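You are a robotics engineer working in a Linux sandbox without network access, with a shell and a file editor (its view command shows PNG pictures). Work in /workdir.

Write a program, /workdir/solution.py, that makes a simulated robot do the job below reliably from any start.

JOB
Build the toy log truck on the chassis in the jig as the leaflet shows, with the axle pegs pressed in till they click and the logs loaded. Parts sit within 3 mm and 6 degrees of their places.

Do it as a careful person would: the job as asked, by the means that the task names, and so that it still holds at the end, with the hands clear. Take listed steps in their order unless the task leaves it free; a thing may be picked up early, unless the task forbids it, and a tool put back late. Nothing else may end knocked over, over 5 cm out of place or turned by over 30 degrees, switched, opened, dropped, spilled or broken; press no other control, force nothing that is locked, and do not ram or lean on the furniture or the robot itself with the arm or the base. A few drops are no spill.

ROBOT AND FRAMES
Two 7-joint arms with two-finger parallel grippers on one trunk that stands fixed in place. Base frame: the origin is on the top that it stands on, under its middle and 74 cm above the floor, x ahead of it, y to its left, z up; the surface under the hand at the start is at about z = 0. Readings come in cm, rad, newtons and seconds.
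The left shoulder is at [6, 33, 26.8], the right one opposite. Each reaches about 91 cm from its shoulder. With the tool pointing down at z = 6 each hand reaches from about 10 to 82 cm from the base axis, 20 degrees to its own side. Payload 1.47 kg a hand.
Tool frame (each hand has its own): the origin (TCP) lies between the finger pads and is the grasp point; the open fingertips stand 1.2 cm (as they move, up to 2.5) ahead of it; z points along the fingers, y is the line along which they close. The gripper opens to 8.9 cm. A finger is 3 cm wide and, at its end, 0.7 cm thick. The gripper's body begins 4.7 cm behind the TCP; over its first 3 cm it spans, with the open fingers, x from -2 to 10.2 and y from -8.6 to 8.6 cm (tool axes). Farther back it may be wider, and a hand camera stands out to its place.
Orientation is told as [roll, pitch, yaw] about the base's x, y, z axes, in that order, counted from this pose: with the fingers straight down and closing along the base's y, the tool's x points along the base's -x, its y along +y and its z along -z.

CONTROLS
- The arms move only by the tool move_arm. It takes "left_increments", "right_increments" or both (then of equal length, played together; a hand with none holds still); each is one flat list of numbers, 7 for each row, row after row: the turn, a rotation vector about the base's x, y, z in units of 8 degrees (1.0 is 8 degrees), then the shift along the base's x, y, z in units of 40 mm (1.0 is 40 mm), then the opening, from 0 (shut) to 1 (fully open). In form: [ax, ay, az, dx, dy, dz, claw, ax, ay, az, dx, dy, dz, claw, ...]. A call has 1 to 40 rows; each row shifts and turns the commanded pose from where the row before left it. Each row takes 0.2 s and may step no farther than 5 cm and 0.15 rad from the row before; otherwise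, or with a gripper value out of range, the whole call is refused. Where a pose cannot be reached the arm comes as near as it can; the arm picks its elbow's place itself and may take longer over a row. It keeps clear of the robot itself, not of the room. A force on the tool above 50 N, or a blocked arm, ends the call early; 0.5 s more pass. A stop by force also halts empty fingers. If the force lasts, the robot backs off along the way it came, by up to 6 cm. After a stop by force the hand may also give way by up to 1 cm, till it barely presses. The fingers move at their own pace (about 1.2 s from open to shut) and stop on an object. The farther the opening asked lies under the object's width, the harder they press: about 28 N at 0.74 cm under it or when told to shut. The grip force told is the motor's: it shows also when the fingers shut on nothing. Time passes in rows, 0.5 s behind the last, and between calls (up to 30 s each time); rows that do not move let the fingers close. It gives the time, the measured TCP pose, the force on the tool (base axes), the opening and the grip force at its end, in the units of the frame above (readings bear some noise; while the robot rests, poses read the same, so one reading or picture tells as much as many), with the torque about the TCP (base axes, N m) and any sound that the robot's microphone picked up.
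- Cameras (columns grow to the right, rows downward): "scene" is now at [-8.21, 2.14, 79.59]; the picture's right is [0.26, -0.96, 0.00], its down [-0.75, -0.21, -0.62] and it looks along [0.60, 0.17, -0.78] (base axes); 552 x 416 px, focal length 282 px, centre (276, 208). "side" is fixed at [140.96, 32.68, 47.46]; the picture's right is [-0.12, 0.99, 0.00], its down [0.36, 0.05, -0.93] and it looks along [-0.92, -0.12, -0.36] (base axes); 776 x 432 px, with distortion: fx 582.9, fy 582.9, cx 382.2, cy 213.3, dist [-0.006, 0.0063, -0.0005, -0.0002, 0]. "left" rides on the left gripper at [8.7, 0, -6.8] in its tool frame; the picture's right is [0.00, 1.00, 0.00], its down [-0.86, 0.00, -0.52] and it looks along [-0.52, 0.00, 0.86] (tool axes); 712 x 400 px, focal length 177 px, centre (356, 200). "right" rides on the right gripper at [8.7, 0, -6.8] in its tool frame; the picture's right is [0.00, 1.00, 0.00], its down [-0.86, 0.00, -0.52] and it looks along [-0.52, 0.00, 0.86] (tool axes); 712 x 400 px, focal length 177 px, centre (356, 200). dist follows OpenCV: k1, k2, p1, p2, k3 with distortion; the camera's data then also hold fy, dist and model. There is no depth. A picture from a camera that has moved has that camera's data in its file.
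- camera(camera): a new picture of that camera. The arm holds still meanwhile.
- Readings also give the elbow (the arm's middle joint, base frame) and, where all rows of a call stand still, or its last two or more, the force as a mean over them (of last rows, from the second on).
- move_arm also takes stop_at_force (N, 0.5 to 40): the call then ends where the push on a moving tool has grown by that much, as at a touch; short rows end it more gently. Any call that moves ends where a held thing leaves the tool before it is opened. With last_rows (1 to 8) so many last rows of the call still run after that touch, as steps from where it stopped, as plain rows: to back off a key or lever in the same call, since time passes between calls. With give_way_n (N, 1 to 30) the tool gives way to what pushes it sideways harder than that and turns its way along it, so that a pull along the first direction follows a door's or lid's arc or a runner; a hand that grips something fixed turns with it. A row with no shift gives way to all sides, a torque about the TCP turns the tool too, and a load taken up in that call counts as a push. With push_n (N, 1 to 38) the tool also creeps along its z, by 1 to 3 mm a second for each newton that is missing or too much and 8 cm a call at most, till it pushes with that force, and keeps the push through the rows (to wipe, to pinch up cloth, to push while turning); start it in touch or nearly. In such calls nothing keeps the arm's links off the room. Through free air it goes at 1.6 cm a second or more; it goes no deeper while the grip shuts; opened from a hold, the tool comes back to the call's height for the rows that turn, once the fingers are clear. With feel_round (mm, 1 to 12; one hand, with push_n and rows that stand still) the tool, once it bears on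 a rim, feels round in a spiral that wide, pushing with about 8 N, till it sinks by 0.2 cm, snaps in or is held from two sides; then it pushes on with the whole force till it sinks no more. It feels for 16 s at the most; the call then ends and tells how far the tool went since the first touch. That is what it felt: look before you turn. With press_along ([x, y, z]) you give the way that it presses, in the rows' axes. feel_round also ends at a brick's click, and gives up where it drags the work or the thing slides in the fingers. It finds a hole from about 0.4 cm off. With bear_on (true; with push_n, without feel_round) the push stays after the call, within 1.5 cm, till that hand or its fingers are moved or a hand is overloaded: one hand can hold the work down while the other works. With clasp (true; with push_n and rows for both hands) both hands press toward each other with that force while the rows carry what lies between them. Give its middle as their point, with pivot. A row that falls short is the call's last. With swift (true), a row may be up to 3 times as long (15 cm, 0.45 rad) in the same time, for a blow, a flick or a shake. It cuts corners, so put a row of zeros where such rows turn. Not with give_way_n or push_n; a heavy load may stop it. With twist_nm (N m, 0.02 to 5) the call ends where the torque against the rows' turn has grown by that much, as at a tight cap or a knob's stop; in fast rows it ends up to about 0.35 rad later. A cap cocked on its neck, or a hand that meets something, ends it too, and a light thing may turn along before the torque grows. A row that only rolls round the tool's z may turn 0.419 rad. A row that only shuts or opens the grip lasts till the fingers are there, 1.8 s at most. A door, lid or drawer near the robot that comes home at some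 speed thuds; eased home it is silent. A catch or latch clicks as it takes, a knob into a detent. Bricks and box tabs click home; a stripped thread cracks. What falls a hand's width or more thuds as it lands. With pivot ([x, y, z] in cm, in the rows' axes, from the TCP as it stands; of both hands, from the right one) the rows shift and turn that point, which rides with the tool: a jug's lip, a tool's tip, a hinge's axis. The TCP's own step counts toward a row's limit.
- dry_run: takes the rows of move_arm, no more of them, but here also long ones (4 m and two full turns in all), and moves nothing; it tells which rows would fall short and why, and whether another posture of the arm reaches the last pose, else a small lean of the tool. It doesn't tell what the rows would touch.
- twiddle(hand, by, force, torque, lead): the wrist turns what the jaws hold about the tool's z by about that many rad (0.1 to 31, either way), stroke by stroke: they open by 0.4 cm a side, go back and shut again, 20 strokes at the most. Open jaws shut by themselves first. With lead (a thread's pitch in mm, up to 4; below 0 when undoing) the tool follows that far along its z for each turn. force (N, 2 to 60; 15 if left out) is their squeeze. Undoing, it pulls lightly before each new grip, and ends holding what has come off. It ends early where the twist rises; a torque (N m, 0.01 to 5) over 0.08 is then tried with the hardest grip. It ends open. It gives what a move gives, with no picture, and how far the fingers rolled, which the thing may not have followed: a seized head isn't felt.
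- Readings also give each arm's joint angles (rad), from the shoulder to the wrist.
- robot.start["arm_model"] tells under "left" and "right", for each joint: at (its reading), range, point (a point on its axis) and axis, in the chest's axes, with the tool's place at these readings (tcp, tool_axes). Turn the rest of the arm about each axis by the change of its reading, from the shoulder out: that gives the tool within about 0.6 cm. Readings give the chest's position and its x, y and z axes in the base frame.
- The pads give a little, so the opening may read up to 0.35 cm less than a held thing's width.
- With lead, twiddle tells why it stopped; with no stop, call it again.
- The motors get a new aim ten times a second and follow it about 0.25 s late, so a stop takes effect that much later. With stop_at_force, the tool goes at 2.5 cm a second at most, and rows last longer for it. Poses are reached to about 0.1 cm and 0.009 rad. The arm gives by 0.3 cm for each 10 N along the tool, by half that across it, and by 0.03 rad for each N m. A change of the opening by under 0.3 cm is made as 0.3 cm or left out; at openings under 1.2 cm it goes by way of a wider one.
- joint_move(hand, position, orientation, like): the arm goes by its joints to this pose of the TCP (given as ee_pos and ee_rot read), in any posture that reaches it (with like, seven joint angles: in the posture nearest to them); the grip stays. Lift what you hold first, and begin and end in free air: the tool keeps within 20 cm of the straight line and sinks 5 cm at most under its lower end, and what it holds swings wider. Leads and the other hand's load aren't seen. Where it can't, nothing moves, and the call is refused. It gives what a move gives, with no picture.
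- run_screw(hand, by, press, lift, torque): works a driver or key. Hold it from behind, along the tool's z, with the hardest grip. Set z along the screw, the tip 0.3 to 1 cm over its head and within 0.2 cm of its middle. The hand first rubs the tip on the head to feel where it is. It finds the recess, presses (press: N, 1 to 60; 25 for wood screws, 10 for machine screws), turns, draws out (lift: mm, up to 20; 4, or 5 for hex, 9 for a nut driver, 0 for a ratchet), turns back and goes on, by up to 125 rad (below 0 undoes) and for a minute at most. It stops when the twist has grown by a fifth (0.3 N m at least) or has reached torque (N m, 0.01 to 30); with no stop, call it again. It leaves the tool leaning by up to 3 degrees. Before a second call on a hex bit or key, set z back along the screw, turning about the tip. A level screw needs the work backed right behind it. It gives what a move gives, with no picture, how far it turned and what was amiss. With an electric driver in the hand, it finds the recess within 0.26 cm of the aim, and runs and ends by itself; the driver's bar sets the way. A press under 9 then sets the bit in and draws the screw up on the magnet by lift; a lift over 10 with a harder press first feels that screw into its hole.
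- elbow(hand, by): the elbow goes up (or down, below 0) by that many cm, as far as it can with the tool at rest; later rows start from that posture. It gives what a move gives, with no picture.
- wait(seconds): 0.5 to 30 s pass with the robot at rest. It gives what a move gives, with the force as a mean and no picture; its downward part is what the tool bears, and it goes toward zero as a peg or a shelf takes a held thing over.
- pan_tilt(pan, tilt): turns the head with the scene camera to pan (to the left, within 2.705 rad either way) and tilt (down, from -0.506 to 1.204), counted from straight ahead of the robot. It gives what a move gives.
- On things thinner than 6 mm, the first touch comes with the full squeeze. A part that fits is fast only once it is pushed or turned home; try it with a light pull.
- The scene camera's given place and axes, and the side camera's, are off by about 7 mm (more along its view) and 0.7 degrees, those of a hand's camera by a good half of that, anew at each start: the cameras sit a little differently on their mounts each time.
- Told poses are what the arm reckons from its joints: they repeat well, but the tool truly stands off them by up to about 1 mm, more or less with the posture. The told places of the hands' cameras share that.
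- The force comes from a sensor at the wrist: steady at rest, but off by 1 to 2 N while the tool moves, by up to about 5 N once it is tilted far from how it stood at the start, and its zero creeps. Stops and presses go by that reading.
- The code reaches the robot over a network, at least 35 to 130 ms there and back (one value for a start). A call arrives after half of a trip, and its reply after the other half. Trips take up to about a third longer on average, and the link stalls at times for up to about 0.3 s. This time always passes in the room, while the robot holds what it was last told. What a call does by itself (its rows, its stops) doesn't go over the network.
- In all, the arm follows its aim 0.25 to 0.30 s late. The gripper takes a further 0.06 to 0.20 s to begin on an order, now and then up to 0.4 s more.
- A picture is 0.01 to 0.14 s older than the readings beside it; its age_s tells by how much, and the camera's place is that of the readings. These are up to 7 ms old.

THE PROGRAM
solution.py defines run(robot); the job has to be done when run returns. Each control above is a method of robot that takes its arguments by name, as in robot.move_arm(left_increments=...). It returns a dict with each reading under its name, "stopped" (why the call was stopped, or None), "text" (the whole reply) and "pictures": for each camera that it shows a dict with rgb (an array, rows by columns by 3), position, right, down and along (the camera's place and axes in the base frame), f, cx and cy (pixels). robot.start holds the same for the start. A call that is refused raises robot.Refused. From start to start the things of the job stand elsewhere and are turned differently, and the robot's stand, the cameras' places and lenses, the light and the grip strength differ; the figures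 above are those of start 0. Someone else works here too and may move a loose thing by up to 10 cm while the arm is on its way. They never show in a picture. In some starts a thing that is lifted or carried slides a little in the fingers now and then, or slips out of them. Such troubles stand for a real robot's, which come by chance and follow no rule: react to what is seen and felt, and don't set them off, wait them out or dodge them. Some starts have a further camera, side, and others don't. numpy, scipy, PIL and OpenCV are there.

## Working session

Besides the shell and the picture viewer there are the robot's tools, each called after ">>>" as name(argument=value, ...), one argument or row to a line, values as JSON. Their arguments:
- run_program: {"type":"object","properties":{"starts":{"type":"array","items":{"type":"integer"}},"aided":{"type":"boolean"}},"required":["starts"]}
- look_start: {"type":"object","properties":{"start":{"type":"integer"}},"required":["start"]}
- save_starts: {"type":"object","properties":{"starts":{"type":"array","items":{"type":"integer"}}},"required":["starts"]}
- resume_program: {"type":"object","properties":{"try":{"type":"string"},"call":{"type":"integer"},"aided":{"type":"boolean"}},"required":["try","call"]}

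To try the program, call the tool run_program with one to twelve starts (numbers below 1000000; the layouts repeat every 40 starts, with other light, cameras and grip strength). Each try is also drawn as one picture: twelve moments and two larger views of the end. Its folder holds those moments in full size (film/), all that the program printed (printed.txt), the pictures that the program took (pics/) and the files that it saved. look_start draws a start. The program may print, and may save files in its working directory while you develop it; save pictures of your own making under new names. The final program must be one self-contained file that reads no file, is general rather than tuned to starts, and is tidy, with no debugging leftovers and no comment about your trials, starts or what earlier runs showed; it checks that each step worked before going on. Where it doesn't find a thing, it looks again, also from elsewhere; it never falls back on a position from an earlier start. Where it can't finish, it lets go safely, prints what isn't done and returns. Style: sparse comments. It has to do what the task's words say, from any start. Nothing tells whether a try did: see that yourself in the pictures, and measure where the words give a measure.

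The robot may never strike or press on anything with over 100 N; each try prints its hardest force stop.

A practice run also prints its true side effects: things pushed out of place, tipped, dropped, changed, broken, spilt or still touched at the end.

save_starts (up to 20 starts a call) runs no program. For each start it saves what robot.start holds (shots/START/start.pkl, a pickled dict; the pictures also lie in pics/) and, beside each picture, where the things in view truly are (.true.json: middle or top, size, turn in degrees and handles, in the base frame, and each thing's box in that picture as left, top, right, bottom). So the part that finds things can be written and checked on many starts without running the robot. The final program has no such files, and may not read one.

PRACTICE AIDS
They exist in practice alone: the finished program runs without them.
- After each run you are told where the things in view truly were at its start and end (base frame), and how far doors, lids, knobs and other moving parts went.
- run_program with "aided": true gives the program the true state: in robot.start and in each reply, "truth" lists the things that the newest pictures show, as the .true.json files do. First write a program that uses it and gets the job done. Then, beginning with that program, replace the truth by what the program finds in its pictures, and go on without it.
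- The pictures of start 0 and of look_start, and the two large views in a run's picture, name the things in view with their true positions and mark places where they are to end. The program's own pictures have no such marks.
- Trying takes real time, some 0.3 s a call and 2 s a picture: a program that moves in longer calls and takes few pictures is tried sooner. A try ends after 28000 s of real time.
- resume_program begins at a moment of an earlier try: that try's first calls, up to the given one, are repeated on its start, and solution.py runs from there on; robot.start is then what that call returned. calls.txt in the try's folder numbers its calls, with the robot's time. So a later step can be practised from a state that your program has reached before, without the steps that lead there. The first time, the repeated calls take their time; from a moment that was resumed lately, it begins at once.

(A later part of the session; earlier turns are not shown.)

>>> run_program(
  starts=[272,273,274,275,276,277,278,279,280,281,282,283],
)

```text
start 272: the program ran to its end; ended at 623 s after 455 calls; force stops 0; side effects: none; picture: runs/047_start272/film.png
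truly, at the start (base frame, cm): log truck cab middle [71.0, 24.8, 4.3], turned 88.0 degrees; walnut truck wheel middle [66.8, 8.8, 3.9], turned 45.0 degrees; walnut truck wheel middle [41.3, 34.2, 3.9], turned 45.0 degrees; walnut truck wheel middle [61.1, 3.1, 3.9], turned 45.0 degrees; walnut truck wheel middle [35.7, 28.6, 3.9], turned 45.0 degrees; red stake middle [72.1, 3.5, 4.3], turned 135.0 degrees; red stake middle [68.2, -0.4, 4.3], turned 135.0 degrees; red stake middle [76.0, -0.4, 4.3], turned 135.0 degrees; red stake middle [72.1, -4.3, 4.3], turned 135.0 degrees; oak toy log middle [31.2, 34.6, 2.5], turned 135.0 degrees; oak toy log middle [27.3, 38.5, 2.5], turned 135.0 degrees; oak toy log middle [39.3, 47.0, 2.5], turned 135.0 degrees; headed axle peg middle [74.9, 17.0, 3.2], turned -136.0 degrees; headed axle peg middle [49.6, 42.3, 3.2], turned -135.0 degrees; headed axle peg middle [71.3, 13.5, 3.2], turned -136.0 degrees; headed axle peg middle [46.1, 38.8, 3.2], turned -135.0 degrees
truly, at the end (base frame, cm): log truck cab middle [58.4, 25.9, 8.1], turned 135.0 degrees; walnut truck wheel middle [62.0, 23.0, 3.9], turned -133.0 degrees; walnut truck wheel middle [55.5, 29.4, 3.9], turned -135.0 degrees; walnut truck wheel middle [52.9, 13.9, 3.9], turned 45.0 degrees; walnut truck wheel middle [46.5, 20.4, 3.9], turned 46.0 degrees; red stake middle [51.3, 22.9, 6.8], turned 166.0 degrees; red stake middle [45.6, 17.3, 6.8], turned 165.0 degrees; red stake middle [55.5, 18.6, 6.8], turned -164.0 degrees; red stake middle [50.0, 13.0, 6.8], turned 120.0 degrees; oak toy log middle [51.5, 17.2, 6.3], turned 135.0 degrees; oak toy log middle [49.8, 19.0, 6.3], turned 135.0 degrees; oak toy log middle [50.5, 18.0, 8.1], turned 135.0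 degrees; headed axle peg middle [61.6, 23.3, 3.9], turned -135.0 degrees; headed axle peg middle [55.8, 29.1, 3.9], turned -134.0 degrees; headed axle peg middle [52.7, 14.2, 3.9], turned -134.0 degrees; headed axle peg middle [46.8, 20.0, 3.9], turned -135.0 degrees
The truck is built.

start 273: the program ran to its end; ended at 538 s after 404 calls; force stops 0; side effects: none; picture: runs/047_start273/film.png
truly, at the start (base frame, cm): log truck cab middle [51.4, 8.0, 4.3], turned -94.0 degrees; walnut truck wheel middle [66.8, 15.9, 3.9], turned 45.0 degrees; walnut truck wheel middle [41.3, 41.3, 3.9], turned 45.0 degrees; walnut truck wheel middle [61.1, 10.2, 3.9], turned 45.0 degrees; walnut truck wheel middle [35.7, 35.7, 3.9], turned 45.0 degrees; red stake middle [72.1, 10.6, 4.3], turned 135.0 degrees; red stake middle [68.2, 6.7, 4.3], turned 135.0 degrees; red stake middle [76.0, 6.7, 4.3], turned 135.0 degrees; red stake middle [72.1, 2.8, 4.3], turned 135.0 degrees; oak toy log middle [31.2, 41.7, 2.5], turned 135.0 degrees; oak toy log middle [27.3, 45.6, 2.5], turned 135.0 degrees; oak toy log middle [39.3, 54.0, 2.5], turned 135.0 degrees; headed axle peg middle [74.9, 24.1, 3.2], turned -136.0 degrees; headed axle peg middle [49.6, 49.4, 3.2], turned -135.0 degrees; headed axle peg middle [71.3, 20.6, 3.2], turned -136.0 degrees; headed axle peg middle [46.1, 45.9, 3.2], turned -135.0 degrees
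truly, at the end (base frame, cm): log truck cab middle [58.4, 33.0, 8.1], turned 135.0 degrees; walnut truck wheel middle [62.0, 30.1, 3.9], turned -135.0 degrees; walnut truck wheel middle [55.5, 36.5, 3.9], turned -135.0 degrees; walnut truck wheel middle [52.9, 21.0, 3.9], turned 45.0 degrees; walnut truck wheel middle [46.5, 27.4, 3.9], turned 48.0 degrees; red stake middle [51.2, 30.0, 6.8], turned 165.0 degrees; red stake middle [45.5, 24.3, 6.8], turned 150.0 degrees; red stake middle [55.5, 25.8, 6.8], turned 150.0 degrees; red stake middle [49.9, 20.1, 6.8], turned 165.0 degrees; oak toy log middle [51.4, 24.2, 6.3], turned 135.0 degrees; oak toy log middle [49.6, 26.0, 6.3], turned 135.0 degrees; oak toy log middle [50.5, 25.1, 8.1], turned 135.0 degrees; headed axle peg middle [61.7, 30.4, 3.9], turned -135.0 degrees; headed axle peg middle [55.8, 36.2, 3.9], turned -134.0 degrees; headed axle peg middle [52.6, 21.3, 3.9], turned -135.0 degrees; headed axle peg middle [46.8, 27.1, 3.9], turned -135.0 degrees
The truck is built.

start 274: the program ran to its end; ended at 636 s after 438 calls; force stops 0; side effects: none; picture: runs/047_start274/film.png
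truly, at the start (base frame, cm): log truck cab middle [87.7, 19.1, 3.6], turned 48.0 degrees; walnut truck wheel middle [66.8, 15.9, 3.9], turned 45.0 degrees; walnut truck wheel middle [41.3, 41.3, 3.9], turned 45.0 degrees; walnut truck wheel middle [61.1, 10.2, 3.9], turned 45.0 degrees; walnut truck wheel middle [35.7, 35.7, 3.9], turned 45.0 degrees; red stake middle [72.1, 10.6, 4.3], turned 135.0 degrees; red stake middle [68.2, 6.7, 4.3], turned 135.0 degrees; red stake middle [76.0, 6.7, 4.3], turned 135.0 degrees; red stake middle [72.1, 2.8, 4.3], turned 135.0 degrees; oak toy log middle [31.2, 41.7, 2.5], turned 135.0 degrees; oak toy log middle [27.3, 45.6, 2.5], turned 135.0 degrees; oak toy log middle [39.3, 54.0, 2.5], turned 135.0 degrees; headed axle peg middle [74.9, 24.1, 3.2], turned -136.0 degrees; headed axle peg middle [49.6, 49.4, 3.2], turned -135.0 degrees; headed axle peg middle [71.3, 20.6, 3.2], turned -136.0 degrees; headed axle peg middle [46.1, 45.9, 3.2], turned -135.0 degrees
truly, at the end (base frame, cm): log truck cab middle [58.5, 32.9, 8.1], turned 135.0 degrees; walnut truck wheel middle [62.0, 30.1, 3.9], turned -135.0 degrees; walnut truck wheel middle [55.6, 36.5, 3.9], turned -135.0 degrees; walnut truck wheel middle [52.9, 21.0, 3.9], turned 45.0 degrees; walnut truck wheel middle [46.5, 27.4, 3.9], turned 46.0 degrees; red stake middle [51.2, 30.0, 6.8], turned 165.0 degrees; red stake middle [45.6, 24.4, 6.8], turned 150.0 degrees; red stake middle [55.6, 25.7, 6.8], turned 150.0 degrees; red stake middle [50.0, 20.1, 6.8], turned 165.0 degrees; oak toy log middle [51.5, 24.2, 6.3], turned 135.0 degrees; oak toy log middle [49.6, 26.0, 6.3], turned 135.0 degrees; oak toy log middle [50.5, 25.1, 8.1], turned 135.0 degrees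; headed axle peg middle [61.7, 30.4, 3.9], turned -135.0 degrees; headed axle peg middle [55.9, 36.2, 3.9], turned -135.0 degrees; headed axle peg middle [52.7, 21.3, 3.9], turned -134.0 degrees; headed axle peg middle [46.8, 27.1, 3.9], turned -135.0 degrees
The truck is built.

start 275: the program ran to its end; ended at 954 s after 570 calls; force stops 0; side effects: truck log on the floor; picture: runs/047_start275/film.png
truly, at the start (base frame, cm): log truck cab middle [82.6, 10.2, 4.3], turned 52.0 degrees; walnut truck wheel middle [66.8, 15.9, 3.9], turned 45.0 degrees; walnut truck wheel middle [41.3, 41.3, 3.9], turned 45.0 degrees; walnut truck wheel middle [61.1, 10.2, 3.9], turned 45.0 degrees; walnut truck wheel middle [35.7, 35.7, 3.9], turned 45.0 degrees; red stake middle [72.1, 10.6, 4.3], turned 135.0 degrees; red stake middle [68.2, 6.7, 4.3], turned 135.0 degrees; red stake middle [76.0, 6.7, 4.3], turned 135.0 degrees; red stake middle [72.1, 2.8, 4.3], turned 135.0 degrees; oak toy log middle [31.2, 41.7, 2.5], turned 135.0 degrees; oak toy log middle [27.3, 45.6, 2.5], turned 135.0 degrees; oak toy log middle [39.3, 54.0, 2.5], turned 135.0 degrees; headed axle peg middle [74.9, 24.1, 3.2], turned -136.0 degrees; headed axle peg middle [49.6, 49.4, 3.2], turned -135.0 degrees; headed axle peg middle [71.3, 20.6, 3.2], turned -136.0 degrees; headed axle peg middle [46.1, 45.9, 3.2], turned -135.0 degrees
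truly, at the end (base frame, cm): log truck cab middle [58.4, 33.0, 8.1], turned 135.0 degrees; walnut truck wheel middle [62.0, 30.1, 3.9], turned -135.0 degrees; walnut truck wheel middle [55.5, 36.5, 3.9], turned -135.0 degrees; walnut truck wheel middle [52.9, 21.0, 3.9], turned 45.0 degrees; walnut truck wheel middle [46.5, 27.5, 3.9], turned 45.0 degrees; red stake middle [51.3, 30.1, 6.8], turned 165.0 degrees; red stake middle [45.7, 24.4, 6.8], turned 150.0 degrees; red stake middle [55.6, 25.8, 6.8], turned 150.0 degrees; red stake middle [49.9, 20.1, 6.8], turned 165.0 degrees; oak toy log middle [51.4, 24.2, 6.3], turned 135.0 degrees; oak toy log middle [-8.3, 59.5, -72.9], turned -83.0 degrees; oak toy log middle [39.3, 54.0, 2.5], turned 135.0 degrees; headed axle peg middle [61.7, 30.4, 3.9], turned -135.0 degrees; headed axle peg middle [55.9, 36.2, 3.9], turned -135.0 degrees; headed axle peg middle [52.7, 21.3, 3.9], turned -134.0 degrees; headed axle peg middle [46.8, 27.2, 3.9], turned -135.0 degrees
Setback: the log slipped out of the fingers
Setback: the log could not be taken where it lay
Setback: the log could not be taken where it lay
Setback: the log could not be taken where it lay
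Setback: the log could not be taken where it lay
Setback: the log could not be taken where it lay
Not in place: 2 x log

start 276: the program ran to its end; ended at 715 s after 489 calls; force stops 0; side effects: none; picture: runs/047_start276/film.png
truly, at the start (base frame, cm): log truck cab middle [63.7, 3.0, 4.3], turned 62.0 degrees; walnut truck wheel middle [59.7, -12.4, 3.9], turned 45.0 degrees; walnut truck wheel middle [34.2, 13.0, 3.9], turned 45.0 degrees; walnut truck wheel middle [54.0, -18.1, 3.9], turned 45.0 degrees; walnut truck wheel middle [28.6, 7.4, 3.9], turned 45.0 degrees; red stake middle [65.1, -17.7, 4.3], turned 135.0 degrees; red stake middle [61.2, -21.6, 4.3], turned 135.0 degrees; red stake middle [68.9, -21.6, 4.3], turned 135.0 degrees; red stake middle [65.1, -25.5, 4.3], turned 135.0 degrees; oak toy log middle [24.1, 13.4, 2.5], turned 135.0 degrees; oak toy log middle [20.2, 17.3, 2.5], turned 135.0 degrees; oak toy log middle [32.2, 25.8, 2.5], turned 135.0 degrees; headed axle peg middle [67.8, -4.1, 3.2], turned -136.0 degrees; headed axle peg middle [42.5, 21.1, 3.2], turned -135.0 degrees; headed axle peg middle [64.2, -7.7, 3.2], turned -136.0 degrees; headed axle peg middle [39.0, 17.6, 3.2], turned -135.0 degrees
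truly, at the end (base frame, cm): log truck cab middle [51.3, 4.7, 8.1], turned 135.0 degrees; walnut truck wheel middle [54.9, 1.8, 3.9], turned 45.0 degrees; walnut truck wheel middle [48.5, 8.2, 3.9], turned -135.0 degrees; walnut truck wheel middle [45.8, -7.2, 3.9], turned 44.0 degrees; walnut truck wheel middle [39.4, -0.8, 3.9], turned 45.0 degrees; red stake middle [44.2, 1.8, 6.8], turned -166.0 degrees; red stake middle [38.5, -3.8, 6.8], turned 75.0 degrees; red stake middle [48.4, -2.5, 6.8], turned -180.0 degrees; red stake middle [42.8, -8.2, 6.8], turned 90.0 degrees; oak toy log middle [44.4, -4.2, 6.3], turned -45.0 degrees; oak toy log middle [42.6, -2.3, 6.3], turned 135.0 degrees; oak toy log middle [43.5, -3.2, 8.1], turned 135.0 degrees; headed axle peg middle [54.7, 2.1, 3.9], turned -135.0 degrees; headed axle peg middle [48.8, 7.9, 3.9], turned -135.0 degrees; headed axle peg middle [45.5, -6.9, 3.9], turned -135.0 degrees; headed axle peg middle [39.7, -1.1, 3.9], turned -135.0 degrees
Setback: the log is not where it was
The truck is built.

start 277: the program ran to its end; ended at 578 s after 401 calls; force stops 0; side effects: none; picture: runs/047_start277/film.png
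truly, at the start (base frame, cm): log truck cab middle [66.8, 33.7, 3.6], turned 55.0 degrees; walnut truck wheel middle [66.8, 8.8, 3.9], turned 45.0 degrees; walnut truck wheel middle [41.3, 34.2, 3.9], turned 45.0 degrees; walnut truck wheel middle [61.1, 3.1, 3.9], turned 45.0 degrees; walnut truck wheel middle [35.7, 28.6, 3.9], turned 45.0 degrees; red stake middle [72.1, 3.5, 4.3], turned 135.0 degrees; red stake middle [68.2, -0.4, 4.3], turned 135.0 degrees; red stake middle [76.0, -0.4, 4.3], turned 135.0 degrees; red stake middle [72.1, -4.3, 4.3], turned 135.0 degrees; oak toy log middle [31.2, 34.6, 2.5], turned 135.0 degrees; oak toy log middle [27.3, 38.5, 2.5], turned 135.0 degrees; oak toy log middle [39.3, 47.0, 2.5], turned 135.0 degrees; headed axle peg middle [74.9, 17.0, 3.2], turned -136.0 degrees; headed axle peg middle [49.6, 42.3, 3.2], turned -135.0 degrees; headed axle peg middle [71.3, 13.5, 3.2], turned -136.0 degrees; headed axle peg middle [46.1, 38.8, 3.2], turned -135.0 degrees
truly, at the end (base frame, cm): log truck cab middle [58.5, 25.9, 8.1], turned 135.0 degrees; walnut truck wheel middle [62.0, 23.0, 3.9], turned -135.0 degrees; walnut truck wheel middle [55.5, 29.4, 3.9], turned -135.0 degrees; walnut truck wheel middle [52.9, 13.9, 3.9], turned 45.0 degrees; walnut truck wheel middle [46.5, 20.4, 3.9], turned 47.0 degrees; red stake middle [51.3, 22.9, 6.8], turned 165.0 degrees; red stake middle [45.6, 17.3, 6.8], turned 165.0 degrees; red stake middle [55.6, 18.7, 6.8], turned -164.0 degrees; red stake middle [49.9, 13.0, 6.8], turned 150.0 degrees; oak toy log middle [51.4, 17.1, 6.3], turned 135.0 degrees; oak toy log middle [49.8, 18.9, 6.3], turned 135.0 degrees; oak toy log middle [50.6, 18.0, 8.1], turned 135.0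 degrees; headed axle peg middle [61.7, 23.3, 3.9], turned -135.0 degrees; headed axle peg middle [55.8, 29.1, 3.9], turned -135.0 degrees; headed axle peg middle [52.7, 14.2, 3.9], turned -135.0 degrees; headed axle peg middle [46.8, 20.0, 3.9], turned -135.0 degrees
The truck is built.

start 278: the program ran to its end; ended at 593 s after 452 calls; force stops 0; side effects: none; picture: runs/047_start278/film.png
truly, at the start (base frame, cm): log truck cab middle [57.8, 11.0, 4.3], turned -23.0 degrees; walnut truck wheel middle [66.8, 8.8, 3.9], turned 45.0 degrees; walnut truck wheel middle [41.3, 34.2, 3.9], turned 45.0 degrees; walnut truck wheel middle [61.1, 3.1, 3.9], turned 45.0 degrees; walnut truck wheel middle [35.7, 28.6, 3.9], turned 45.0 degrees; red stake middle [72.1, 3.5, 4.3], turned 135.0 degrees; red stake middle [68.2, -0.4, 4.3], turned 135.0 degrees; red stake middle [76.0, -0.4, 4.3], turned 135.0 degrees; red stake middle [72.1, -4.3, 4.3], turned 135.0 degrees; oak toy log middle [31.2, 34.6, 2.5], turned 135.0 degrees; oak toy log middle [27.3, 38.5, 2.5], turned 135.0 degrees; oak toy log middle [39.3, 47.0, 2.5], turned 135.0 degrees; headed axle peg middle [74.9, 17.0, 3.2], turned -136.0 degrees; headed axle peg middle [49.6, 42.3, 3.2], turned -135.0 degrees; headed axle peg middle [71.3, 13.5, 3.2], turned -136.0 degrees; headed axle peg middle [46.1, 38.8, 3.2], turned -135.0 degrees
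truly, at the end (base frame, cm): log truck cab middle [58.4, 25.9, 8.1], turned 135.0 degrees; walnut truck wheel middle [62.0, 23.0, 3.9], turned -135.0 degrees; walnut truck wheel middle [55.5, 29.4, 3.9], turned -135.0 degrees; walnut truck wheel middle [52.9, 13.9, 3.9], turned 45.0 degrees; walnut truck wheel middle [46.5, 20.4, 3.9], turned 47.0 degrees; red stake middle [51.2, 23.0, 6.8], turned 165.0 degrees; red stake middle [45.6, 17.3, 6.8], turned 165.0 degrees; red stake middle [55.5, 18.7, 6.8], turned -164.0 degrees; red stake middle [49.9, 13.0, 6.8], turned 150.0 degrees; oak toy log middle [51.5, 17.1, 6.3], turned 135.0 degrees; oak toy log middle [49.7, 19.0, 6.3], turned 135.0 degrees; oak toy log middle [50.5, 18.0, 8.1], turned 135.0 degrees; headed axle peg middle [61.7, 23.3, 3.9], turned -135.0 degrees; headed axle peg middle [55.8, 29.1, 3.9], turned -135.0 degrees; headed axle peg middle [52.6, 14.2, 3.9], turned -135.0 degrees; headed axle peg middle [46.8, 20.0, 3.9], turned -135.0 degrees
The truck is built.

start 279: the program ran to its end; ended at 707 s after 504 calls; force stops 0; side effects: none; picture: runs/047_start279/film.png
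truly, at the start (base frame, cm): log truck cab middle [58.0, 16.7, 4.3], turned -127.0 degrees; walnut truck wheel middle [66.8, 15.9, 3.9], turned 45.0 degrees; walnut truck wheel middle [41.3, 41.3, 3.9], turned 45.0 degrees; walnut truck wheel middle [61.1, 10.2, 3.9], turned 45.0 degrees; walnut truck wheel middle [35.7, 35.7, 3.9], turned 45.0 degrees; red stake middle [72.1, 10.6, 4.3], turned 135.0 degrees; red stake middle [68.2, 6.7, 4.3], turned 135.0 degrees; red stake middle [76.0, 6.7, 4.3], turned 135.0 degrees; red stake middle [72.1, 2.8, 4.3], turned 135.0 degrees; oak toy log middle [31.2, 41.7, 2.5], turned 135.0 degrees; oak toy log middle [27.3, 45.6, 2.5], turned 135.0 degrees; oak toy log middle [39.3, 54.0, 2.5], turned 135.0 degrees; headed axle peg middle [74.9, 24.1, 3.2], turned -136.0 degrees; headed axle peg middle [49.6, 49.4, 3.2], turned -135.0 degrees; headed axle peg middle [71.3, 20.6, 3.2], turned -136.0 degrees; headed axle peg middle [46.1, 45.9, 3.2], turned -135.0 degrees
truly, at the end (base frame, cm): log truck cab middle [58.4, 33.0, 8.1], turned 135.0 degrees; walnut truck wheel middle [62.0, 30.0, 3.9], turned -135.0 degrees; walnut truck wheel middle [52.9, 21.0, 3.9], turned 45.0 degrees; walnut truck wheel middle [46.5, 27.5, 3.9], turned 45.0 degrees; walnut truck wheel middle [55.5, 36.5, 3.9], turned -135.0 degrees; red stake middle [51.2, 30.2, 6.8], turned 165.0 degrees; red stake middle [45.5, 24.5, 6.8], turned 150.0 degrees; red stake middle [55.5, 25.7, 6.8], turned 150.0 degrees; red stake middle [50.0, 20.1, 6.8], turned 165.0 degrees; oak toy log middle [51.5, 24.1, 6.3], turned 135.0 degrees; oak toy log middle [49.5, 26.1, 6.3], turned 135.0 degrees; oak toy log middle [50.5, 25.1, 8.0], turned 135.0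 degrees; headed axle peg middle [61.7, 30.4, 3.9], turned -135.0 degrees; headed axle peg middle [55.9, 36.2, 3.9], turned -135.0 degrees; headed axle peg middle [52.7, 21.3, 3.9], turned -135.0 degrees; headed axle peg middle [46.8, 27.2, 3.9], turned -135.0 degrees
Setback: the wheel slipped out of the fingers
The truck is built.

start 280: the program ran to its end; ended at 762 s after 503 calls; force stops 0; side effects: none; picture: runs/047_start280/film.png
truly, at the start (base frame, cm): log truck cab middle [81.1, 19.3, 3.6], turned 34.0 degrees; walnut truck wheel middle [66.8, 8.8, 3.9], turned 45.0 degrees; walnut truck wheel middle [41.3, 34.2, 3.9], turned 45.0 degrees; walnut truck wheel middle [61.1, 3.1, 3.9], turned 45.0 degrees; walnut truck wheel middle [35.7, 28.6, 3.9], turned 45.0 degrees; red stake middle [72.1, 3.5, 4.3], turned 135.0 degrees; red stake middle [68.2, -0.4, 4.3], turned 135.0 degrees; red stake middle [76.0, -0.4, 4.3], turned 135.0 degrees; red stake middle [72.1, -4.3, 4.3], turned 135.0 degrees; oak toy log middle [31.2, 34.6, 2.5], turned 135.0 degrees; oak toy log middle [27.3, 38.5, 2.5], turned 135.0 degrees; oak toy log middle [39.3, 47.0, 2.5], turned 135.0 degrees; headed axle peg middle [74.9, 17.0, 3.2], turned -136.0 degrees; headed axle peg middle [49.6, 42.3, 3.2], turned -135.0 degrees; headed axle peg middle [71.3, 13.5, 3.2], turned -136.0 degrees; headed axle peg middle [46.1, 38.8, 3.2], turned -135.0 degrees
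truly, at the end (base frame, cm): log truck cab middle [58.5, 25.8, 8.1], turned 135.0 degrees; walnut truck wheel middle [52.9, 14.0, 3.9], turned 45.0 degrees; walnut truck wheel middle [55.6, 29.4, 3.9], turned -135.0 degrees; walnut truck wheel middle [62.0, 23.0, 3.9], turned -135.0 degrees; walnut truck wheel middle [46.5, 20.4, 3.9], turned 45.0 degrees; red stake middle [51.3, 23.0, 6.8], turned 165.0 degrees; red stake middle [45.6, 17.3, 6.8], turned 165.0 degrees; red stake middle [55.6, 18.7, 6.8], turned -165.0 degrees; red stake middle [49.9, 13.0, 6.8], turned 150.0 degrees; oak toy log middle [51.5, 17.1, 6.3], turned 135.0 degrees; oak toy log middle [49.7, 18.9, 6.3], turned 135.0 degrees; oak toy log middle [50.7, 18.1, 8.1], turned 135.0 degrees; headed axle peg middle [61.7, 23.3, 3.9], turned -135.0 degrees; headed axle peg middle [55.9, 29.1, 3.9], turned -135.0 degrees; headed axle peg middle [52.6, 14.3, 3.9], turned -135.0 degrees; headed axle peg middle [46.8, 20.1, 3.9], turned -135.0 degrees
Setback: the wheel slipped out of the fingers
The truck is built.

start 281: the program ran to its end; ended at 563 s after 406 calls; force stops 0; side effects: none; picture: runs/047_start281/film.png
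truly, at the start (base frame, cm): log truck cab middle [71.1, -11.4, 4.3], turned 65.0 degrees; walnut truck wheel middle [66.8, 8.8, 3.9], turned 45.0 degrees; walnut truck wheel middle [41.3, 34.2, 3.9], turned 45.0 degrees; walnut truck wheel middle [61.1, 3.1, 3.9], turned 45.0 degrees; walnut truck wheel middle [35.7, 28.6, 3.9], turned 45.0 degrees; red stake middle [72.1, 3.5, 4.3], turned 135.0 degrees; red stake middle [68.2, -0.4, 4.3], turned 135.0 degrees; red stake middle [76.0, -0.4, 4.3], turned 135.0 degrees; red stake middle [72.1, -4.3, 4.3], turned 135.0 degrees; oak toy log middle [31.2, 34.6, 2.5], turned 135.0 degrees; oak toy log middle [27.3, 38.5, 2.5], turned 135.0 degrees; oak toy log middle [39.3, 47.0, 2.5], turned 135.0 degrees; headed axle peg middle [74.9, 17.0, 3.2], turned -136.0 degrees; headed axle peg middle [49.6, 42.3, 3.2], turned -135.0 degrees; headed axle peg middle [71.3, 13.5, 3.2], turned -136.0 degrees; headed axle peg middle [46.1, 38.8, 3.2], turned -135.0 degrees
truly, at the end (base frame, cm): log truck cab middle [58.5, 25.9, 8.1], turned 135.0 degrees; walnut truck wheel middle [62.0, 23.0, 3.9], turned -135.0 degrees; walnut truck wheel middle [55.5, 29.4, 3.9], turned -135.0 degrees; walnut truck wheel middle [52.9, 13.9, 3.9], turned 45.0 degrees; walnut truck wheel middle [46.5, 20.3, 3.9], turned 47.0 degrees; red stake middle [51.2, 23.0, 6.8], turned 165.0 degrees; red stake middle [45.6, 17.3, 6.8], turned 165.0 degrees; red stake middle [55.6, 18.7, 6.8], turned -165.0 degrees; red stake middle [49.9, 13.1, 6.8], turned 120.0 degrees; oak toy log middle [51.5, 17.2, 6.3], turned 135.0 degrees; oak toy log middle [49.7, 18.9, 6.3], turned 135.0 degrees; oak toy log middle [50.6, 18.0, 8.1], turned 135.0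 degrees; headed axle peg middle [61.7, 23.3, 3.9], turned -135.0 degrees; headed axle peg middle [55.9, 29.1, 3.9], turned -135.0 degrees; headed axle peg middle [52.7, 14.2, 3.9], turned -135.0 degrees; headed axle peg middle [46.8, 20.1, 3.9], turned -135.0 degrees
The truck is built.

start 282: the program ran to its end; ended at 663 s after 465 calls; force stops 0; side effects: none; picture: runs/047_start282/film.png
truly, at the start (base frame, cm): log truck cab middle [85.3, 15.5, 3.7], turned 128.0 degrees; walnut truck wheel middle [66.8, 8.8, 3.9], turned 45.0 degrees; walnut truck wheel middle [41.3, 34.2, 3.9], turned 45.0 degrees; walnut truck wheel middle [61.1, 3.1, 3.9], turned 45.0 degrees; walnut truck wheel middle [35.7, 28.6, 3.9], turned 45.0 degrees; red stake middle [72.1, 3.5, 4.3], turned 135.0 degrees; red stake middle [68.2, -0.4, 4.3], turned 135.0 degrees; red stake middle [76.0, -0.4, 4.3], turned 135.0 degrees; red stake middle [72.1, -4.3, 4.3], turned 135.0 degrees; oak toy log middle [31.2, 34.6, 2.5], turned 135.0 degrees; oak toy log middle [27.3, 38.5, 2.5], turned 135.0 degrees; oak toy log middle [39.3, 47.0, 2.5], turned 135.0 degrees; headed axle peg middle [74.9, 17.0, 3.2], turned -136.0 degrees; headed axle peg middle [49.6, 42.3, 3.2], turned -135.0 degrees; headed axle peg middle [71.3, 13.5, 3.2], turned -136.0 degrees; headed axle peg middle [46.1, 38.8, 3.2], turned -135.0 degrees
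truly, at the end (base frame, cm): log truck cab middle [58.4, 25.9, 8.1], turned 135.0 degrees; walnut truck wheel middle [62.0, 23.0, 3.9], turned -135.0 degrees; walnut truck wheel middle [55.6, 29.4, 3.9], turned -135.0 degrees; walnut truck wheel middle [52.9, 13.9, 3.9], turned 45.0 degrees; walnut truck wheel middle [46.5, 20.4, 3.9], turned 45.0 degrees; red stake middle [51.2, 23.0, 6.8], turned 165.0 degrees; red stake middle [50.0, 13.0, 6.8], turned 149.0 degrees; red stake middle [55.6, 18.6, 6.8], turned -165.0 degrees; red stake middle [45.6, 17.3, 6.8], turned 165.0 degrees; oak toy log middle [51.6, 17.0, 6.3], turned 135.0 degrees; oak toy log middle [49.7, 19.0, 6.3], turned 135.0 degrees; oak toy log middle [50.6, 18.0, 8.0], turned 135.0 degrees; headed axle peg middle [61.7, 23.3, 3.9], turned -135.0 degrees; headed axle peg middle [55.9, 29.1, 3.9], turned -135.0 degrees; headed axle peg middle [52.7, 14.3, 3.9], turned -134.0 degrees; headed axle peg middle [46.8, 20.1, 3.9], turned -135.0 degrees
Setback: the stake slipped out of the fingers
The truck is built.

start 283: the program ran to its end; ended at 556 s after 394 calls; force stops 0; side effects: none; picture: runs/047_start283/film.png
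truly, at the start (base frame, cm): log truck cab middle [84.2, 15.4, 4.3], turned -51.0 degrees; walnut truck wheel middle [66.8, 15.9, 3.9], turned 45.0 degrees; walnut truck wheel middle [41.3, 41.3, 3.9], turned 45.0 degrees; walnut truck wheel middle [61.1, 10.2, 3.9], turned 45.0 degrees; walnut truck wheel middle [35.7, 35.7, 3.9], turned 45.0 degrees; red stake middle [72.1, 10.6, 4.3], turned 135.0 degrees; red stake middle [68.2, 6.7, 4.3], turned 135.0 degrees; red stake middle [76.0, 6.7, 4.3], turned 135.0 degrees; red stake middle [72.1, 2.8, 4.3], turned 135.0 degrees; oak toy log middle [31.2, 41.7, 2.5], turned 135.0 degrees; oak toy log middle [27.3, 45.6, 2.5], turned 135.0 degrees; oak toy log middle [39.3, 54.0, 2.5], turned 135.0 degrees; headed axle peg middle [74.9, 24.1, 3.2], turned -136.0 degrees; headed axle peg middle [49.6, 49.4, 3.2], turned -135.0 degrees; headed axle peg middle [71.3, 20.6, 3.2], turned -136.0 degrees; headed axle peg middle [46.1, 45.9, 3.2], turned -135.0 degrees
truly, at the end (base frame, cm): log truck cab middle [58.4, 32.9, 8.1], turned 135.0 degrees; walnut truck wheel middle [62.0, 30.1, 3.9], turned -135.0 degrees; walnut truck wheel middle [55.6, 36.5, 3.9], turned -135.0 degrees; walnut truck wheel middle [53.0, 21.0, 3.9], turned 45.0 degrees; walnut truck wheel middle [46.5, 27.4, 3.9], turned 45.0 degrees; red stake middle [51.2, 30.1, 6.8], turned 165.0 degrees; red stake middle [45.6, 24.4, 6.8], turned 150.0 degrees; red stake middle [55.5, 25.8, 6.8], turned 150.0 degrees; red stake middle [49.9, 20.1, 6.8], turned 165.0 degrees; oak toy log middle [51.4, 24.2, 6.3], turned 135.0 degrees; oak toy log middle [49.6, 26.1, 6.3], turned 135.0 degrees; oak toy log middle [50.5, 25.1, 8.1], turned 135.0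 degrees; headed axle peg middle [61.7, 30.4, 3.9], turned -135.0 degrees; headed axle peg middle [55.8, 36.2, 3.9], turned -135.0 degrees; headed axle peg middle [52.7, 21.2, 3.9], turned -135.0 degrees; headed axle peg middle [46.8, 27.1, 3.9], turned -135.0 degrees
The truck is built.
```

View /workdir/runs/047_start275/film.png

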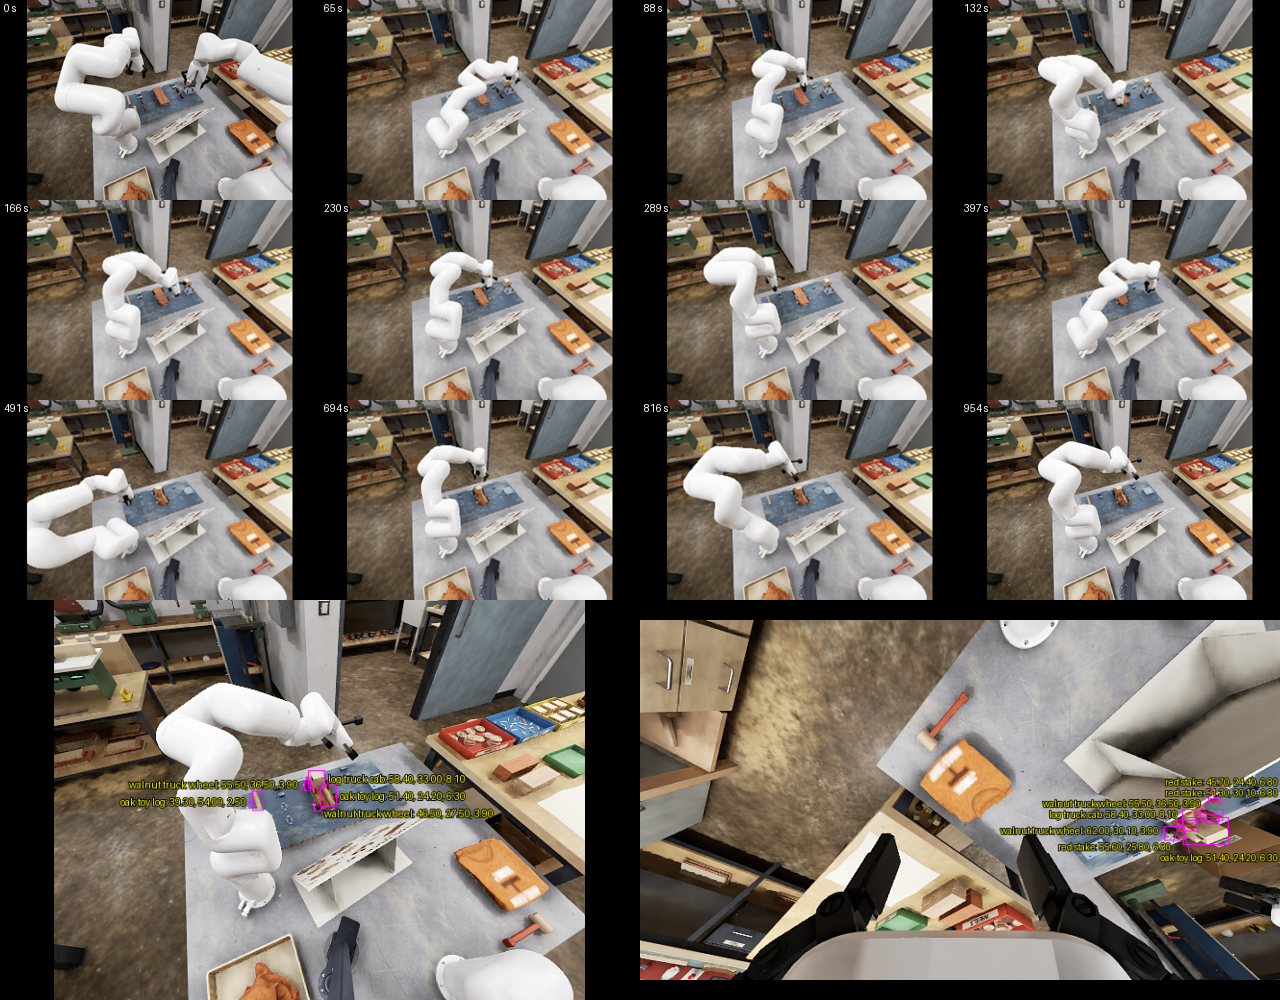

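```bash
cd /workdir
sed -n '355,470p' runs/047_start275/calls.txt | cut -c1-80 | paste - - - - | column -t | cut -c1-160; ls runs/047_start275/pics | grep png | tail -75 | tr '\n' ' '; ls runs/047_start275/film
```

```text
420_left.png 423_left.png 426_left.png 428_left.png 431_left.png 433_left.png 435_left.png 438_left.png 440_left.png 442_left.png 446_left.png 449_left.png 451_left.png 454_left.png 457_left.png 459_left.png 462_left.png 466_left.png 468_left.png 471_left.png 474_left.png 476_left.png 478_left.png 481_left.png 484_left.png 487_left.png 489_left.png 492_left.png 495_left.png 497_left.png 500_left.png 502_left.png 505_left.png 508_left.png 511_left.png 514_left.png 516_left.png 519_left.png 522_left.png 524_left.png 527_left.png 529_left.png 532_left.png 535_left.png 537_left.png 540_left.png 543_left.png 546_left.png 548_left.png 550_left.png 552_left.png 555_left.png 558_left.png 560_left.png 562_left.png 566_left.png 572_left.png 575_left.png 577_left.png 579_left.png 582_left.png 585_left.png 588_left.png 590_left.png 592_left.png 595_left.png 600_left.png 603_left.png 605_left.png 607_left.png 610_left.png 613_left.png 616_left.png 618_left.png 620_left.png 00_0s.png
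01_65s.png
02_88s.png
03_132s.png
04_166s.png
05_230s.png
06_289s.png
07_397s.png
08_491s.png
09_694s.png
10_816s.png
11_954s.pngbash: column: command not found
```

```bash
cd /workdir && cat dev/g_cell.py
```

```text
# ---------------------------------------------------------------- the bench as the robot knows it

# The leaflet stands behind the board.
BEHIND = box('table', (-45, -22), (-24, 24), (0, 24))
# Places (TCP, heading, lean) from which the hand camera takes in the board.
OVERVIEW = [((2, 4, 27), -90, 25), ((3, 0, 17), -15, 25), ((2, -4, 15), -80, -12),
            ((4, 2, 16), -165, 0), ((0, -12, 18), -90, 35)]
ELSEWHERE = [(12, -28), (-10, -32), (16, 0), (10, 30), (-12, 34), (0, -50), (0, 50)]
TALLEST = 7.0


def layer(height):
    return box('table', (-99, 99), (-99, 99), (0, height))


def faint(kind, T):
    """Whether it is a log on the truck, where it stands out little from the wood round it."""
    return kind == 'log' and T[2, 3] > DECK


class Part:
    def __init__(self, kind, T):
        self.kind, self.pose = kind, T
        self.step, self.lost_at, self.locked, self.searches = None, None, False, 0

    @property
    def middle(self):
        return apply(self.pose, skin(self.kind)[2])

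    @property
    def astray(self):
        """Whether it lies neither in a holder nor on the truck."""
        return self.pose is not None and self.step is None and not in_holder(self.kind, self.pose)

    def lose(self):
        if self.pose is not None:
            self.lost_at, self.pose, self.step = self.middle, None, None


class Cell:
    """The arm, its camera, and where the jig and the parts are."""

    def __init__(self, robot):
        self.robot = robot
        self.arm = Arm(robot, 'left')
        self.parts = [Part(kind, T) for kind, places in HOLDERS.items() for T in places] + [Part('cab', None)]
        self.jig, self.surveyed, self.jolted, self.white = np.eye(4), False, False, 255.0
        self.load, self.held, self.pinch, self.width, self.askew = None, None, None, 0.0, 0.0

    def part_solids(self, without=None):
        return [s for p in self.parts if p.pose is not None and p is not without and p is not self.load
                for s in placed(SHAPES[p.kind], p.pose)]

    def taken(self, kind, T):
        return any(p.kind == kind and p.pose is not None and near(kind, p.pose, T, 1, 20) for p in self.parts)

    def obstacles(self, without=None):
        return JIG + BEHIND + self.part_solids(without)

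    def scenery(self, view, without=None):
        """All that a view should show besides the jig and one part."""
        solids = self.part_solids(without) + placed(gripper(view.width), view.tool)
        if self.load and self.load is not without:
            solids += placed(SHAPES[self.load.kind], view.tool @ self.held)
        return solids

    def snap(self):
        view = View(self.robot.camera(camera=self.arm.hand)['pictures'][self.arm.hand])
        view.told, view.width = self.arm.told, self.arm.width
        return self.locate_view(view, self.jig)

    def locate_view(self, view, jig):
        view.tool = inv(jig) @ view.told
        view.eye, view.white = view.tool @ self.arm.camera, self.white
        return view

    def fit_jig(self, view, prior, reaches):
        return fit(LANDMARKS, np.eye(4), [(view, FITTINGS + self.scenery(view))], prior, reaches, spacing=3.5)

    def look(self):
        """Takes a picture and trims the arm's frame by what it shows of the jig."""
        view = self.snap()
        error, view.support = self.fit_jig(view, belief(0.04, 0.07), (2, 1.5))
        self.arm.frame = self.jig @ error
        return self.locate_view(view, self.arm.frame)

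    def see(self, part, T, views, prior, reaches=(4, 2, 1.5)):
        scenes = [(view, JIG + self.scenery(view, part)) for view in views]
        return fit(SHAPES[part.kind], T, scenes, prior, reaches, 1.5, faint(part.kind, T))

    def calibrate(self, views):
        """Finds the jig's pose and the camera's seat on the hand from several views."""
        arm, seat = self.arm, self.arm.camera
        self.surveyed = self.jolted = False
        for reaches in ((8, 4, 2), (2, 1.5)):
            sights = []
            for view in views:
                error, view.support = self.fit_jig(self.locate_view(view, self.jig), belief(1, 2), reaches)
                if view.support > 0.3:
                    sights.append((view.told, inv(view.eye) @ error))
            if len(sights) < 3:
                raise Setback('the jig does not look as it should')

            def misfit(x):
                jig, camera = nudged(self.jig, x[:6]), nudged(seat, x[6:])
                errors = [offset(told @ camera @ seen, jig) / np.repeat([0.03, 0.002], 3) for told, seen in sights]
                return np.concatenate(errors + [x[6:] / np.repeat([0.6, 0.012], 3)])
            best = least_squares(misfit, np.zeros(12), loss='soft_l1', f_scale=2.0, x_scale='jac')
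            self.note('misfit', None, None, None, np.median(np.abs(best.fun)), None)
            if np.median(np.abs(best.fun)) > 3:
                raise Setback('the views of the jig disagree')
            self.jig, arm.camera = nudged(self.jig, best.x[:6]), nudged(seat, best.x[6:])
        arm.frame, self.surveyed = self.jig, True
        return [self.locate_view(view, self.jig) for view in views]

    def survey(self, rough):
        """Finds the jig from close by, given its rough pose."""
        arm = self.arm
        self.jig = arm.frame = rough
        place, heading, lean = OVERVIEW[0]
        arm.swing(pose(place + 6 * Z, hand_axes(heading, lean)))
        self.travel(pose(place, hand_axes(heading, lean)))
        view = self.snap()
        self.white = view.white = white_level(view)
        error, support = self.fit_jig(view, belief(2, 3), (14, 8, 4, 2))
        if support < 0.3:
            raise Setback('the jig does not look as it should')
        self.jig = arm.frame = self.jig @ error
        return self.overview()

    def overview(self):
        """Views of the whole board. They fix the jig's pose, at first and again if it may have slid."""
        views = []
        for place, heading, lean in OVERVIEW:
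            self.travel(pose(place, hand_axes(heading, lean)))
            views.append(self.look())
        steady = self.surveyed and not self.jolted and np.median([view.support for view in views]) > 0.7
        return views if steady else self.calibrate(views)

    def look_at(self, place):
        """Views of a place from three sides, as far as the arm can get there."""
        arm, views, room = self.arm, [], Room(self.obstacles())
        arm.opening = FULL_WIDTH
        heading = heading_of(arm.from_shoulder(place))
        turns = [hand_axes(heading, lean) for lean in (0, 20, 35, 50)]
        eyes = [place * (1, 1, 0) + about(Z, heading + side) @ (radius, 0, height)
                for side in range(0, 360, 30) for radius in (6, 11, 17) for height in (20, 26, 34)]
        tools = np.array([pose(eye - turn @ arm.camera[:3, 3], turn) for eye in eyes for turn in turns])
        cameras = tools @ arm.camera
        sights = place - cameras[:, :3, 3]
        right, down, ahead = (sights[:, None] @ cameras[:, :3, :3])[:, 0].T
        costs = awkwardness(arm, tools) / 3 + (norm(sights, axis=1) / 22) ** 2 + (right / ahead) ** 2
        costs[(down > 0.15 * ahead) | (down < -0.8 * ahead) | (arm.strain(tools)[0] > 0.96) | arm.cramped(tools)] = np.inf
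        while len(views) < 3 and np.isfinite(costs.min()):
            best = costs.argmin()
            costs[best] = np.inf
            if room.spare(hand_points(FULL_WIDTH) + hand_points(2.0), [shifted(tools[best], -3 * Z)], 0) >= 0:
                self.travel(tools[best])
                views.append(self.look())
                costs += 4 * np.exp(-(angle(sights, sights[best]) / 25) ** 2)
        return views

    def evidence(self, part, views):
        return [Evidence(view, JIG + self.scenery(view, part), part.kind) for view in views]

    def recognise(self, part, place, views, evidence, hints=()):
        """The best supported pose of a part near a place."""
        kind, room = part.kind, Room(JIG + self.part_solids(part))
        seats = HOLDERS.get(kind, []) + [goal for own, goal in STEPS if own == kind]
        guesses = [T for T in seats if norm(T[:2, 3] - place[:2]) < 4 and not self.taken(kind, T)]
        guesses += [*hints, *likely_poses(evidence, kind, place, room)[:40 if kind == 'cab' else 8]]
        best, most = None, 0.0
        for T in guesses:
            T, support = self.see(part, T, views, belief(1, 15), (10, 8, 5, 3, 1.5) if kind == 'cab' else (5, 3, 1.5))
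            support *= np.clip(cover(evidence, kind, T[None])[0] / 0.12, 0, 1)
            seated = any(near(kind, T, seat, 3.6 if kind == 'peg' else 1.2, 25) for seat in seats)
            resting = -0.4 < room.gaps(apply(T, part_points(kind))).min() < 0.7
            support *= not self.taken(kind, T) and (seated or resting)
            if support > most:
                best, most = T, support
            if most > 0.8:
                break
        return best, most

    def search(self, part, views, xs, ys):
        """Takes a closer look at whatever resembles the part in some views."""
        kind, evidence = part.kind, self.evidence(part, views)
        places = likely_places(evidence, kind, xs, ys, 3) if views else []
        leads = [(*self.recognise(part, place, views, evidence), place) for place in places]
        for T, support, place in sorted(leads, key=lambda lead: -lead[1]):
            place, hints = (apply(T, skin(kind)[2]), [T]) if support > 0.45 else (place, [])
            close = self.look_at(place)
            if len(close) > 1:
                T, support = self.recognise(part, place, close, self.evidence(part, close), hints)
                self.note('found', part, T, np.eye(4), support, close[0])
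                if support > 0.62 or support > 0.5 and (kind == 'cab' or faint(kind, T)):
                    part.pose = T
                    return True
        return False

    def find(self, part, views):
        if part.lost_at is not None:
            x, y, _ = part.lost_at
            if self.search(part, self.look_at(part.lost_at), (max(x - 9, -22), x + 9), (y - 9, y + 9)):
                return True
        if self.search(part, views, (-22, 26), (-42, 42)):
            return True
        for x, y in ELSEWHERE:
            if self.search(part, self.look_at(np.array([x, y, 2.0])), (x - 20, min(x + 20, 26)), (y - 20, y + 20)):
                return True
        part.searches += 1
        return False

    def is_there(self, part, views):
        """Whether the part is where it is thought to be, by these views or else by closer ones."""
        return part.locked or self.bear_out(part, views) or self.bear_out(part, self.look_at(part.middle) or views)

    def bear_out(self, part, views):
        """Whether the views agree with the part's pose, as far as they can show it."""
        solids = placed(SHAPES[part.kind], part.pose)
        if sum(len(Edges(view, solids, JIG + self.scenery(view, part), 1).weight) for view in views) < 15:
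            return True
        seen, support = self.see(part, part.pose, views, belief(0.15, 1 if part.kind == 'log' else 3), (3, 2, 1.5))
        self.note('stock' if len(views) > 1 else 'done', part, seen, part.pose, support, views[0])
        enough = 0.34 if faint(part.kind, part.pose) and len(views) > 1 else 0.45
        return support > enough and near(part.kind, seen, part.pose, PLAY[part.kind], 6)

    def holding(self):
        return self.arm.squeeze > 5 and -0.45 < self.arm.width - self.width < 0.45 + self.askew

    def check_grip(self):
        if self.load and not self.holding():
            part, self.load = self.load, None
            part.pose = self.arm.pose @ self.held
            part.lose()
            raise Setback(f'the {part.kind} slipped out of the fingers')

    def go(self, path, pace=4.0, touch=None):
        """Follows the poses; only with `touch` may the move end early, which it then tells."""
        through = self.arm.move(path, pace, touch)
        self.check_grip()
        if not through and not touch:
            raise Setback('the hand was stopped on its way')
        return through

    def travel(self, target, rise=None):
        """Goes up, across and down to a pose, high enough to stay clear of everything."""
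        arm = self.arm
        start = arm.target if rise is None else shifted(arm.target, rise)
        room = Room(self.obstacles() + layer(TALLEST))
        widths = {arm.width} if self.load else {arm.width, arm.opening}
        groups = [(points, need + 1.0) for width in widths for points, need in hand_points(round(width, 1))]
        if self.load:
            groups.insert(0, (apply(self.held, part_points(self.load.kind)), 0.8))
        for height in max(start[2, 3], target[2, 3]) + np.arange(0, 25, 1.5):
            ends = arm.raised(start, height), arm.raised(target, height)
            path = [ends[0]] + [arm.within_reach(T) for T in arm.between(*ends)]
            fine = [T for p, q in zip(path, path[1:]) for T in (p, nudged(p, offset(q, p) / 2))] + path[-1:]
            if room.spare(groups, fine[1:-1], 0.0) >= 0:
                break
        if self.load and all(part.pose is not None for part in self.parts):
            path = self.lowered(fine, groups, start[2, 3], target[2, 3])
        self.go([start] + path, 2.6 if self.load else 4.0)
        if arm.crooked(1.4 if self.load else 0.7):
            self.straighten()
        left = (arm.target - target)[:3, 3]
        if norm(left) > 0.01:
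            self.go([shifted(target, left * min(0.5 / norm(left), 1)), target])

    def lowered(self, path, groups, first, last):
        """A path between two heights, let down where there is room, so that a part that slips does not fall far."""
        solids = self.obstacles() + layer(BOARD + 2)
        for part in self.parts:
            if part.astray and part is not self.load:
                # A loose part may have been moved since it was seen.
                solids += turned('table', [(0, 15), (TALLEST, 15)], pose(part.middle * (1, 1, 0)))
        room, places = Room(solids), np.array(path)[:, :3, 3]
        drops = np.zeros(len(path))
        for i, T in enumerate(path):
            floor = first if i == 0 else last if T is path[-1] else min(first, last)
            for drop in np.arange(0.75, T[2, 3] - floor + 0.01, 0.75):
                if room.spare(groups, [shifted(T, -drop * Z)], 0.0) < 0:
                    break
                drops[i] = drop
        drops = (drops + np.maximum(norm(places[:, None] - places, axis=-1) - 2.5, 0)).min(1)
        return [shifted(T, -drop * Z) for T, drop in zip(path, drops)]

    def straighten(self):
        """Brings the elbow back up, since it wanders as the hand goes to and fro."""
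        arm = self.arm
        above = shifted(arm.target, Z * np.interp(arm.target[2, 3], (0, 12, 22, 27), (17, 5, 5, 0)))
        if arm.strain(above)[0] < 0.95:
            self.go([above])
            with contextlib.suppress(self.robot.Refused):
                arm.swing(above)
            self.check_grip()

    def note(self, *args):
        pass
```

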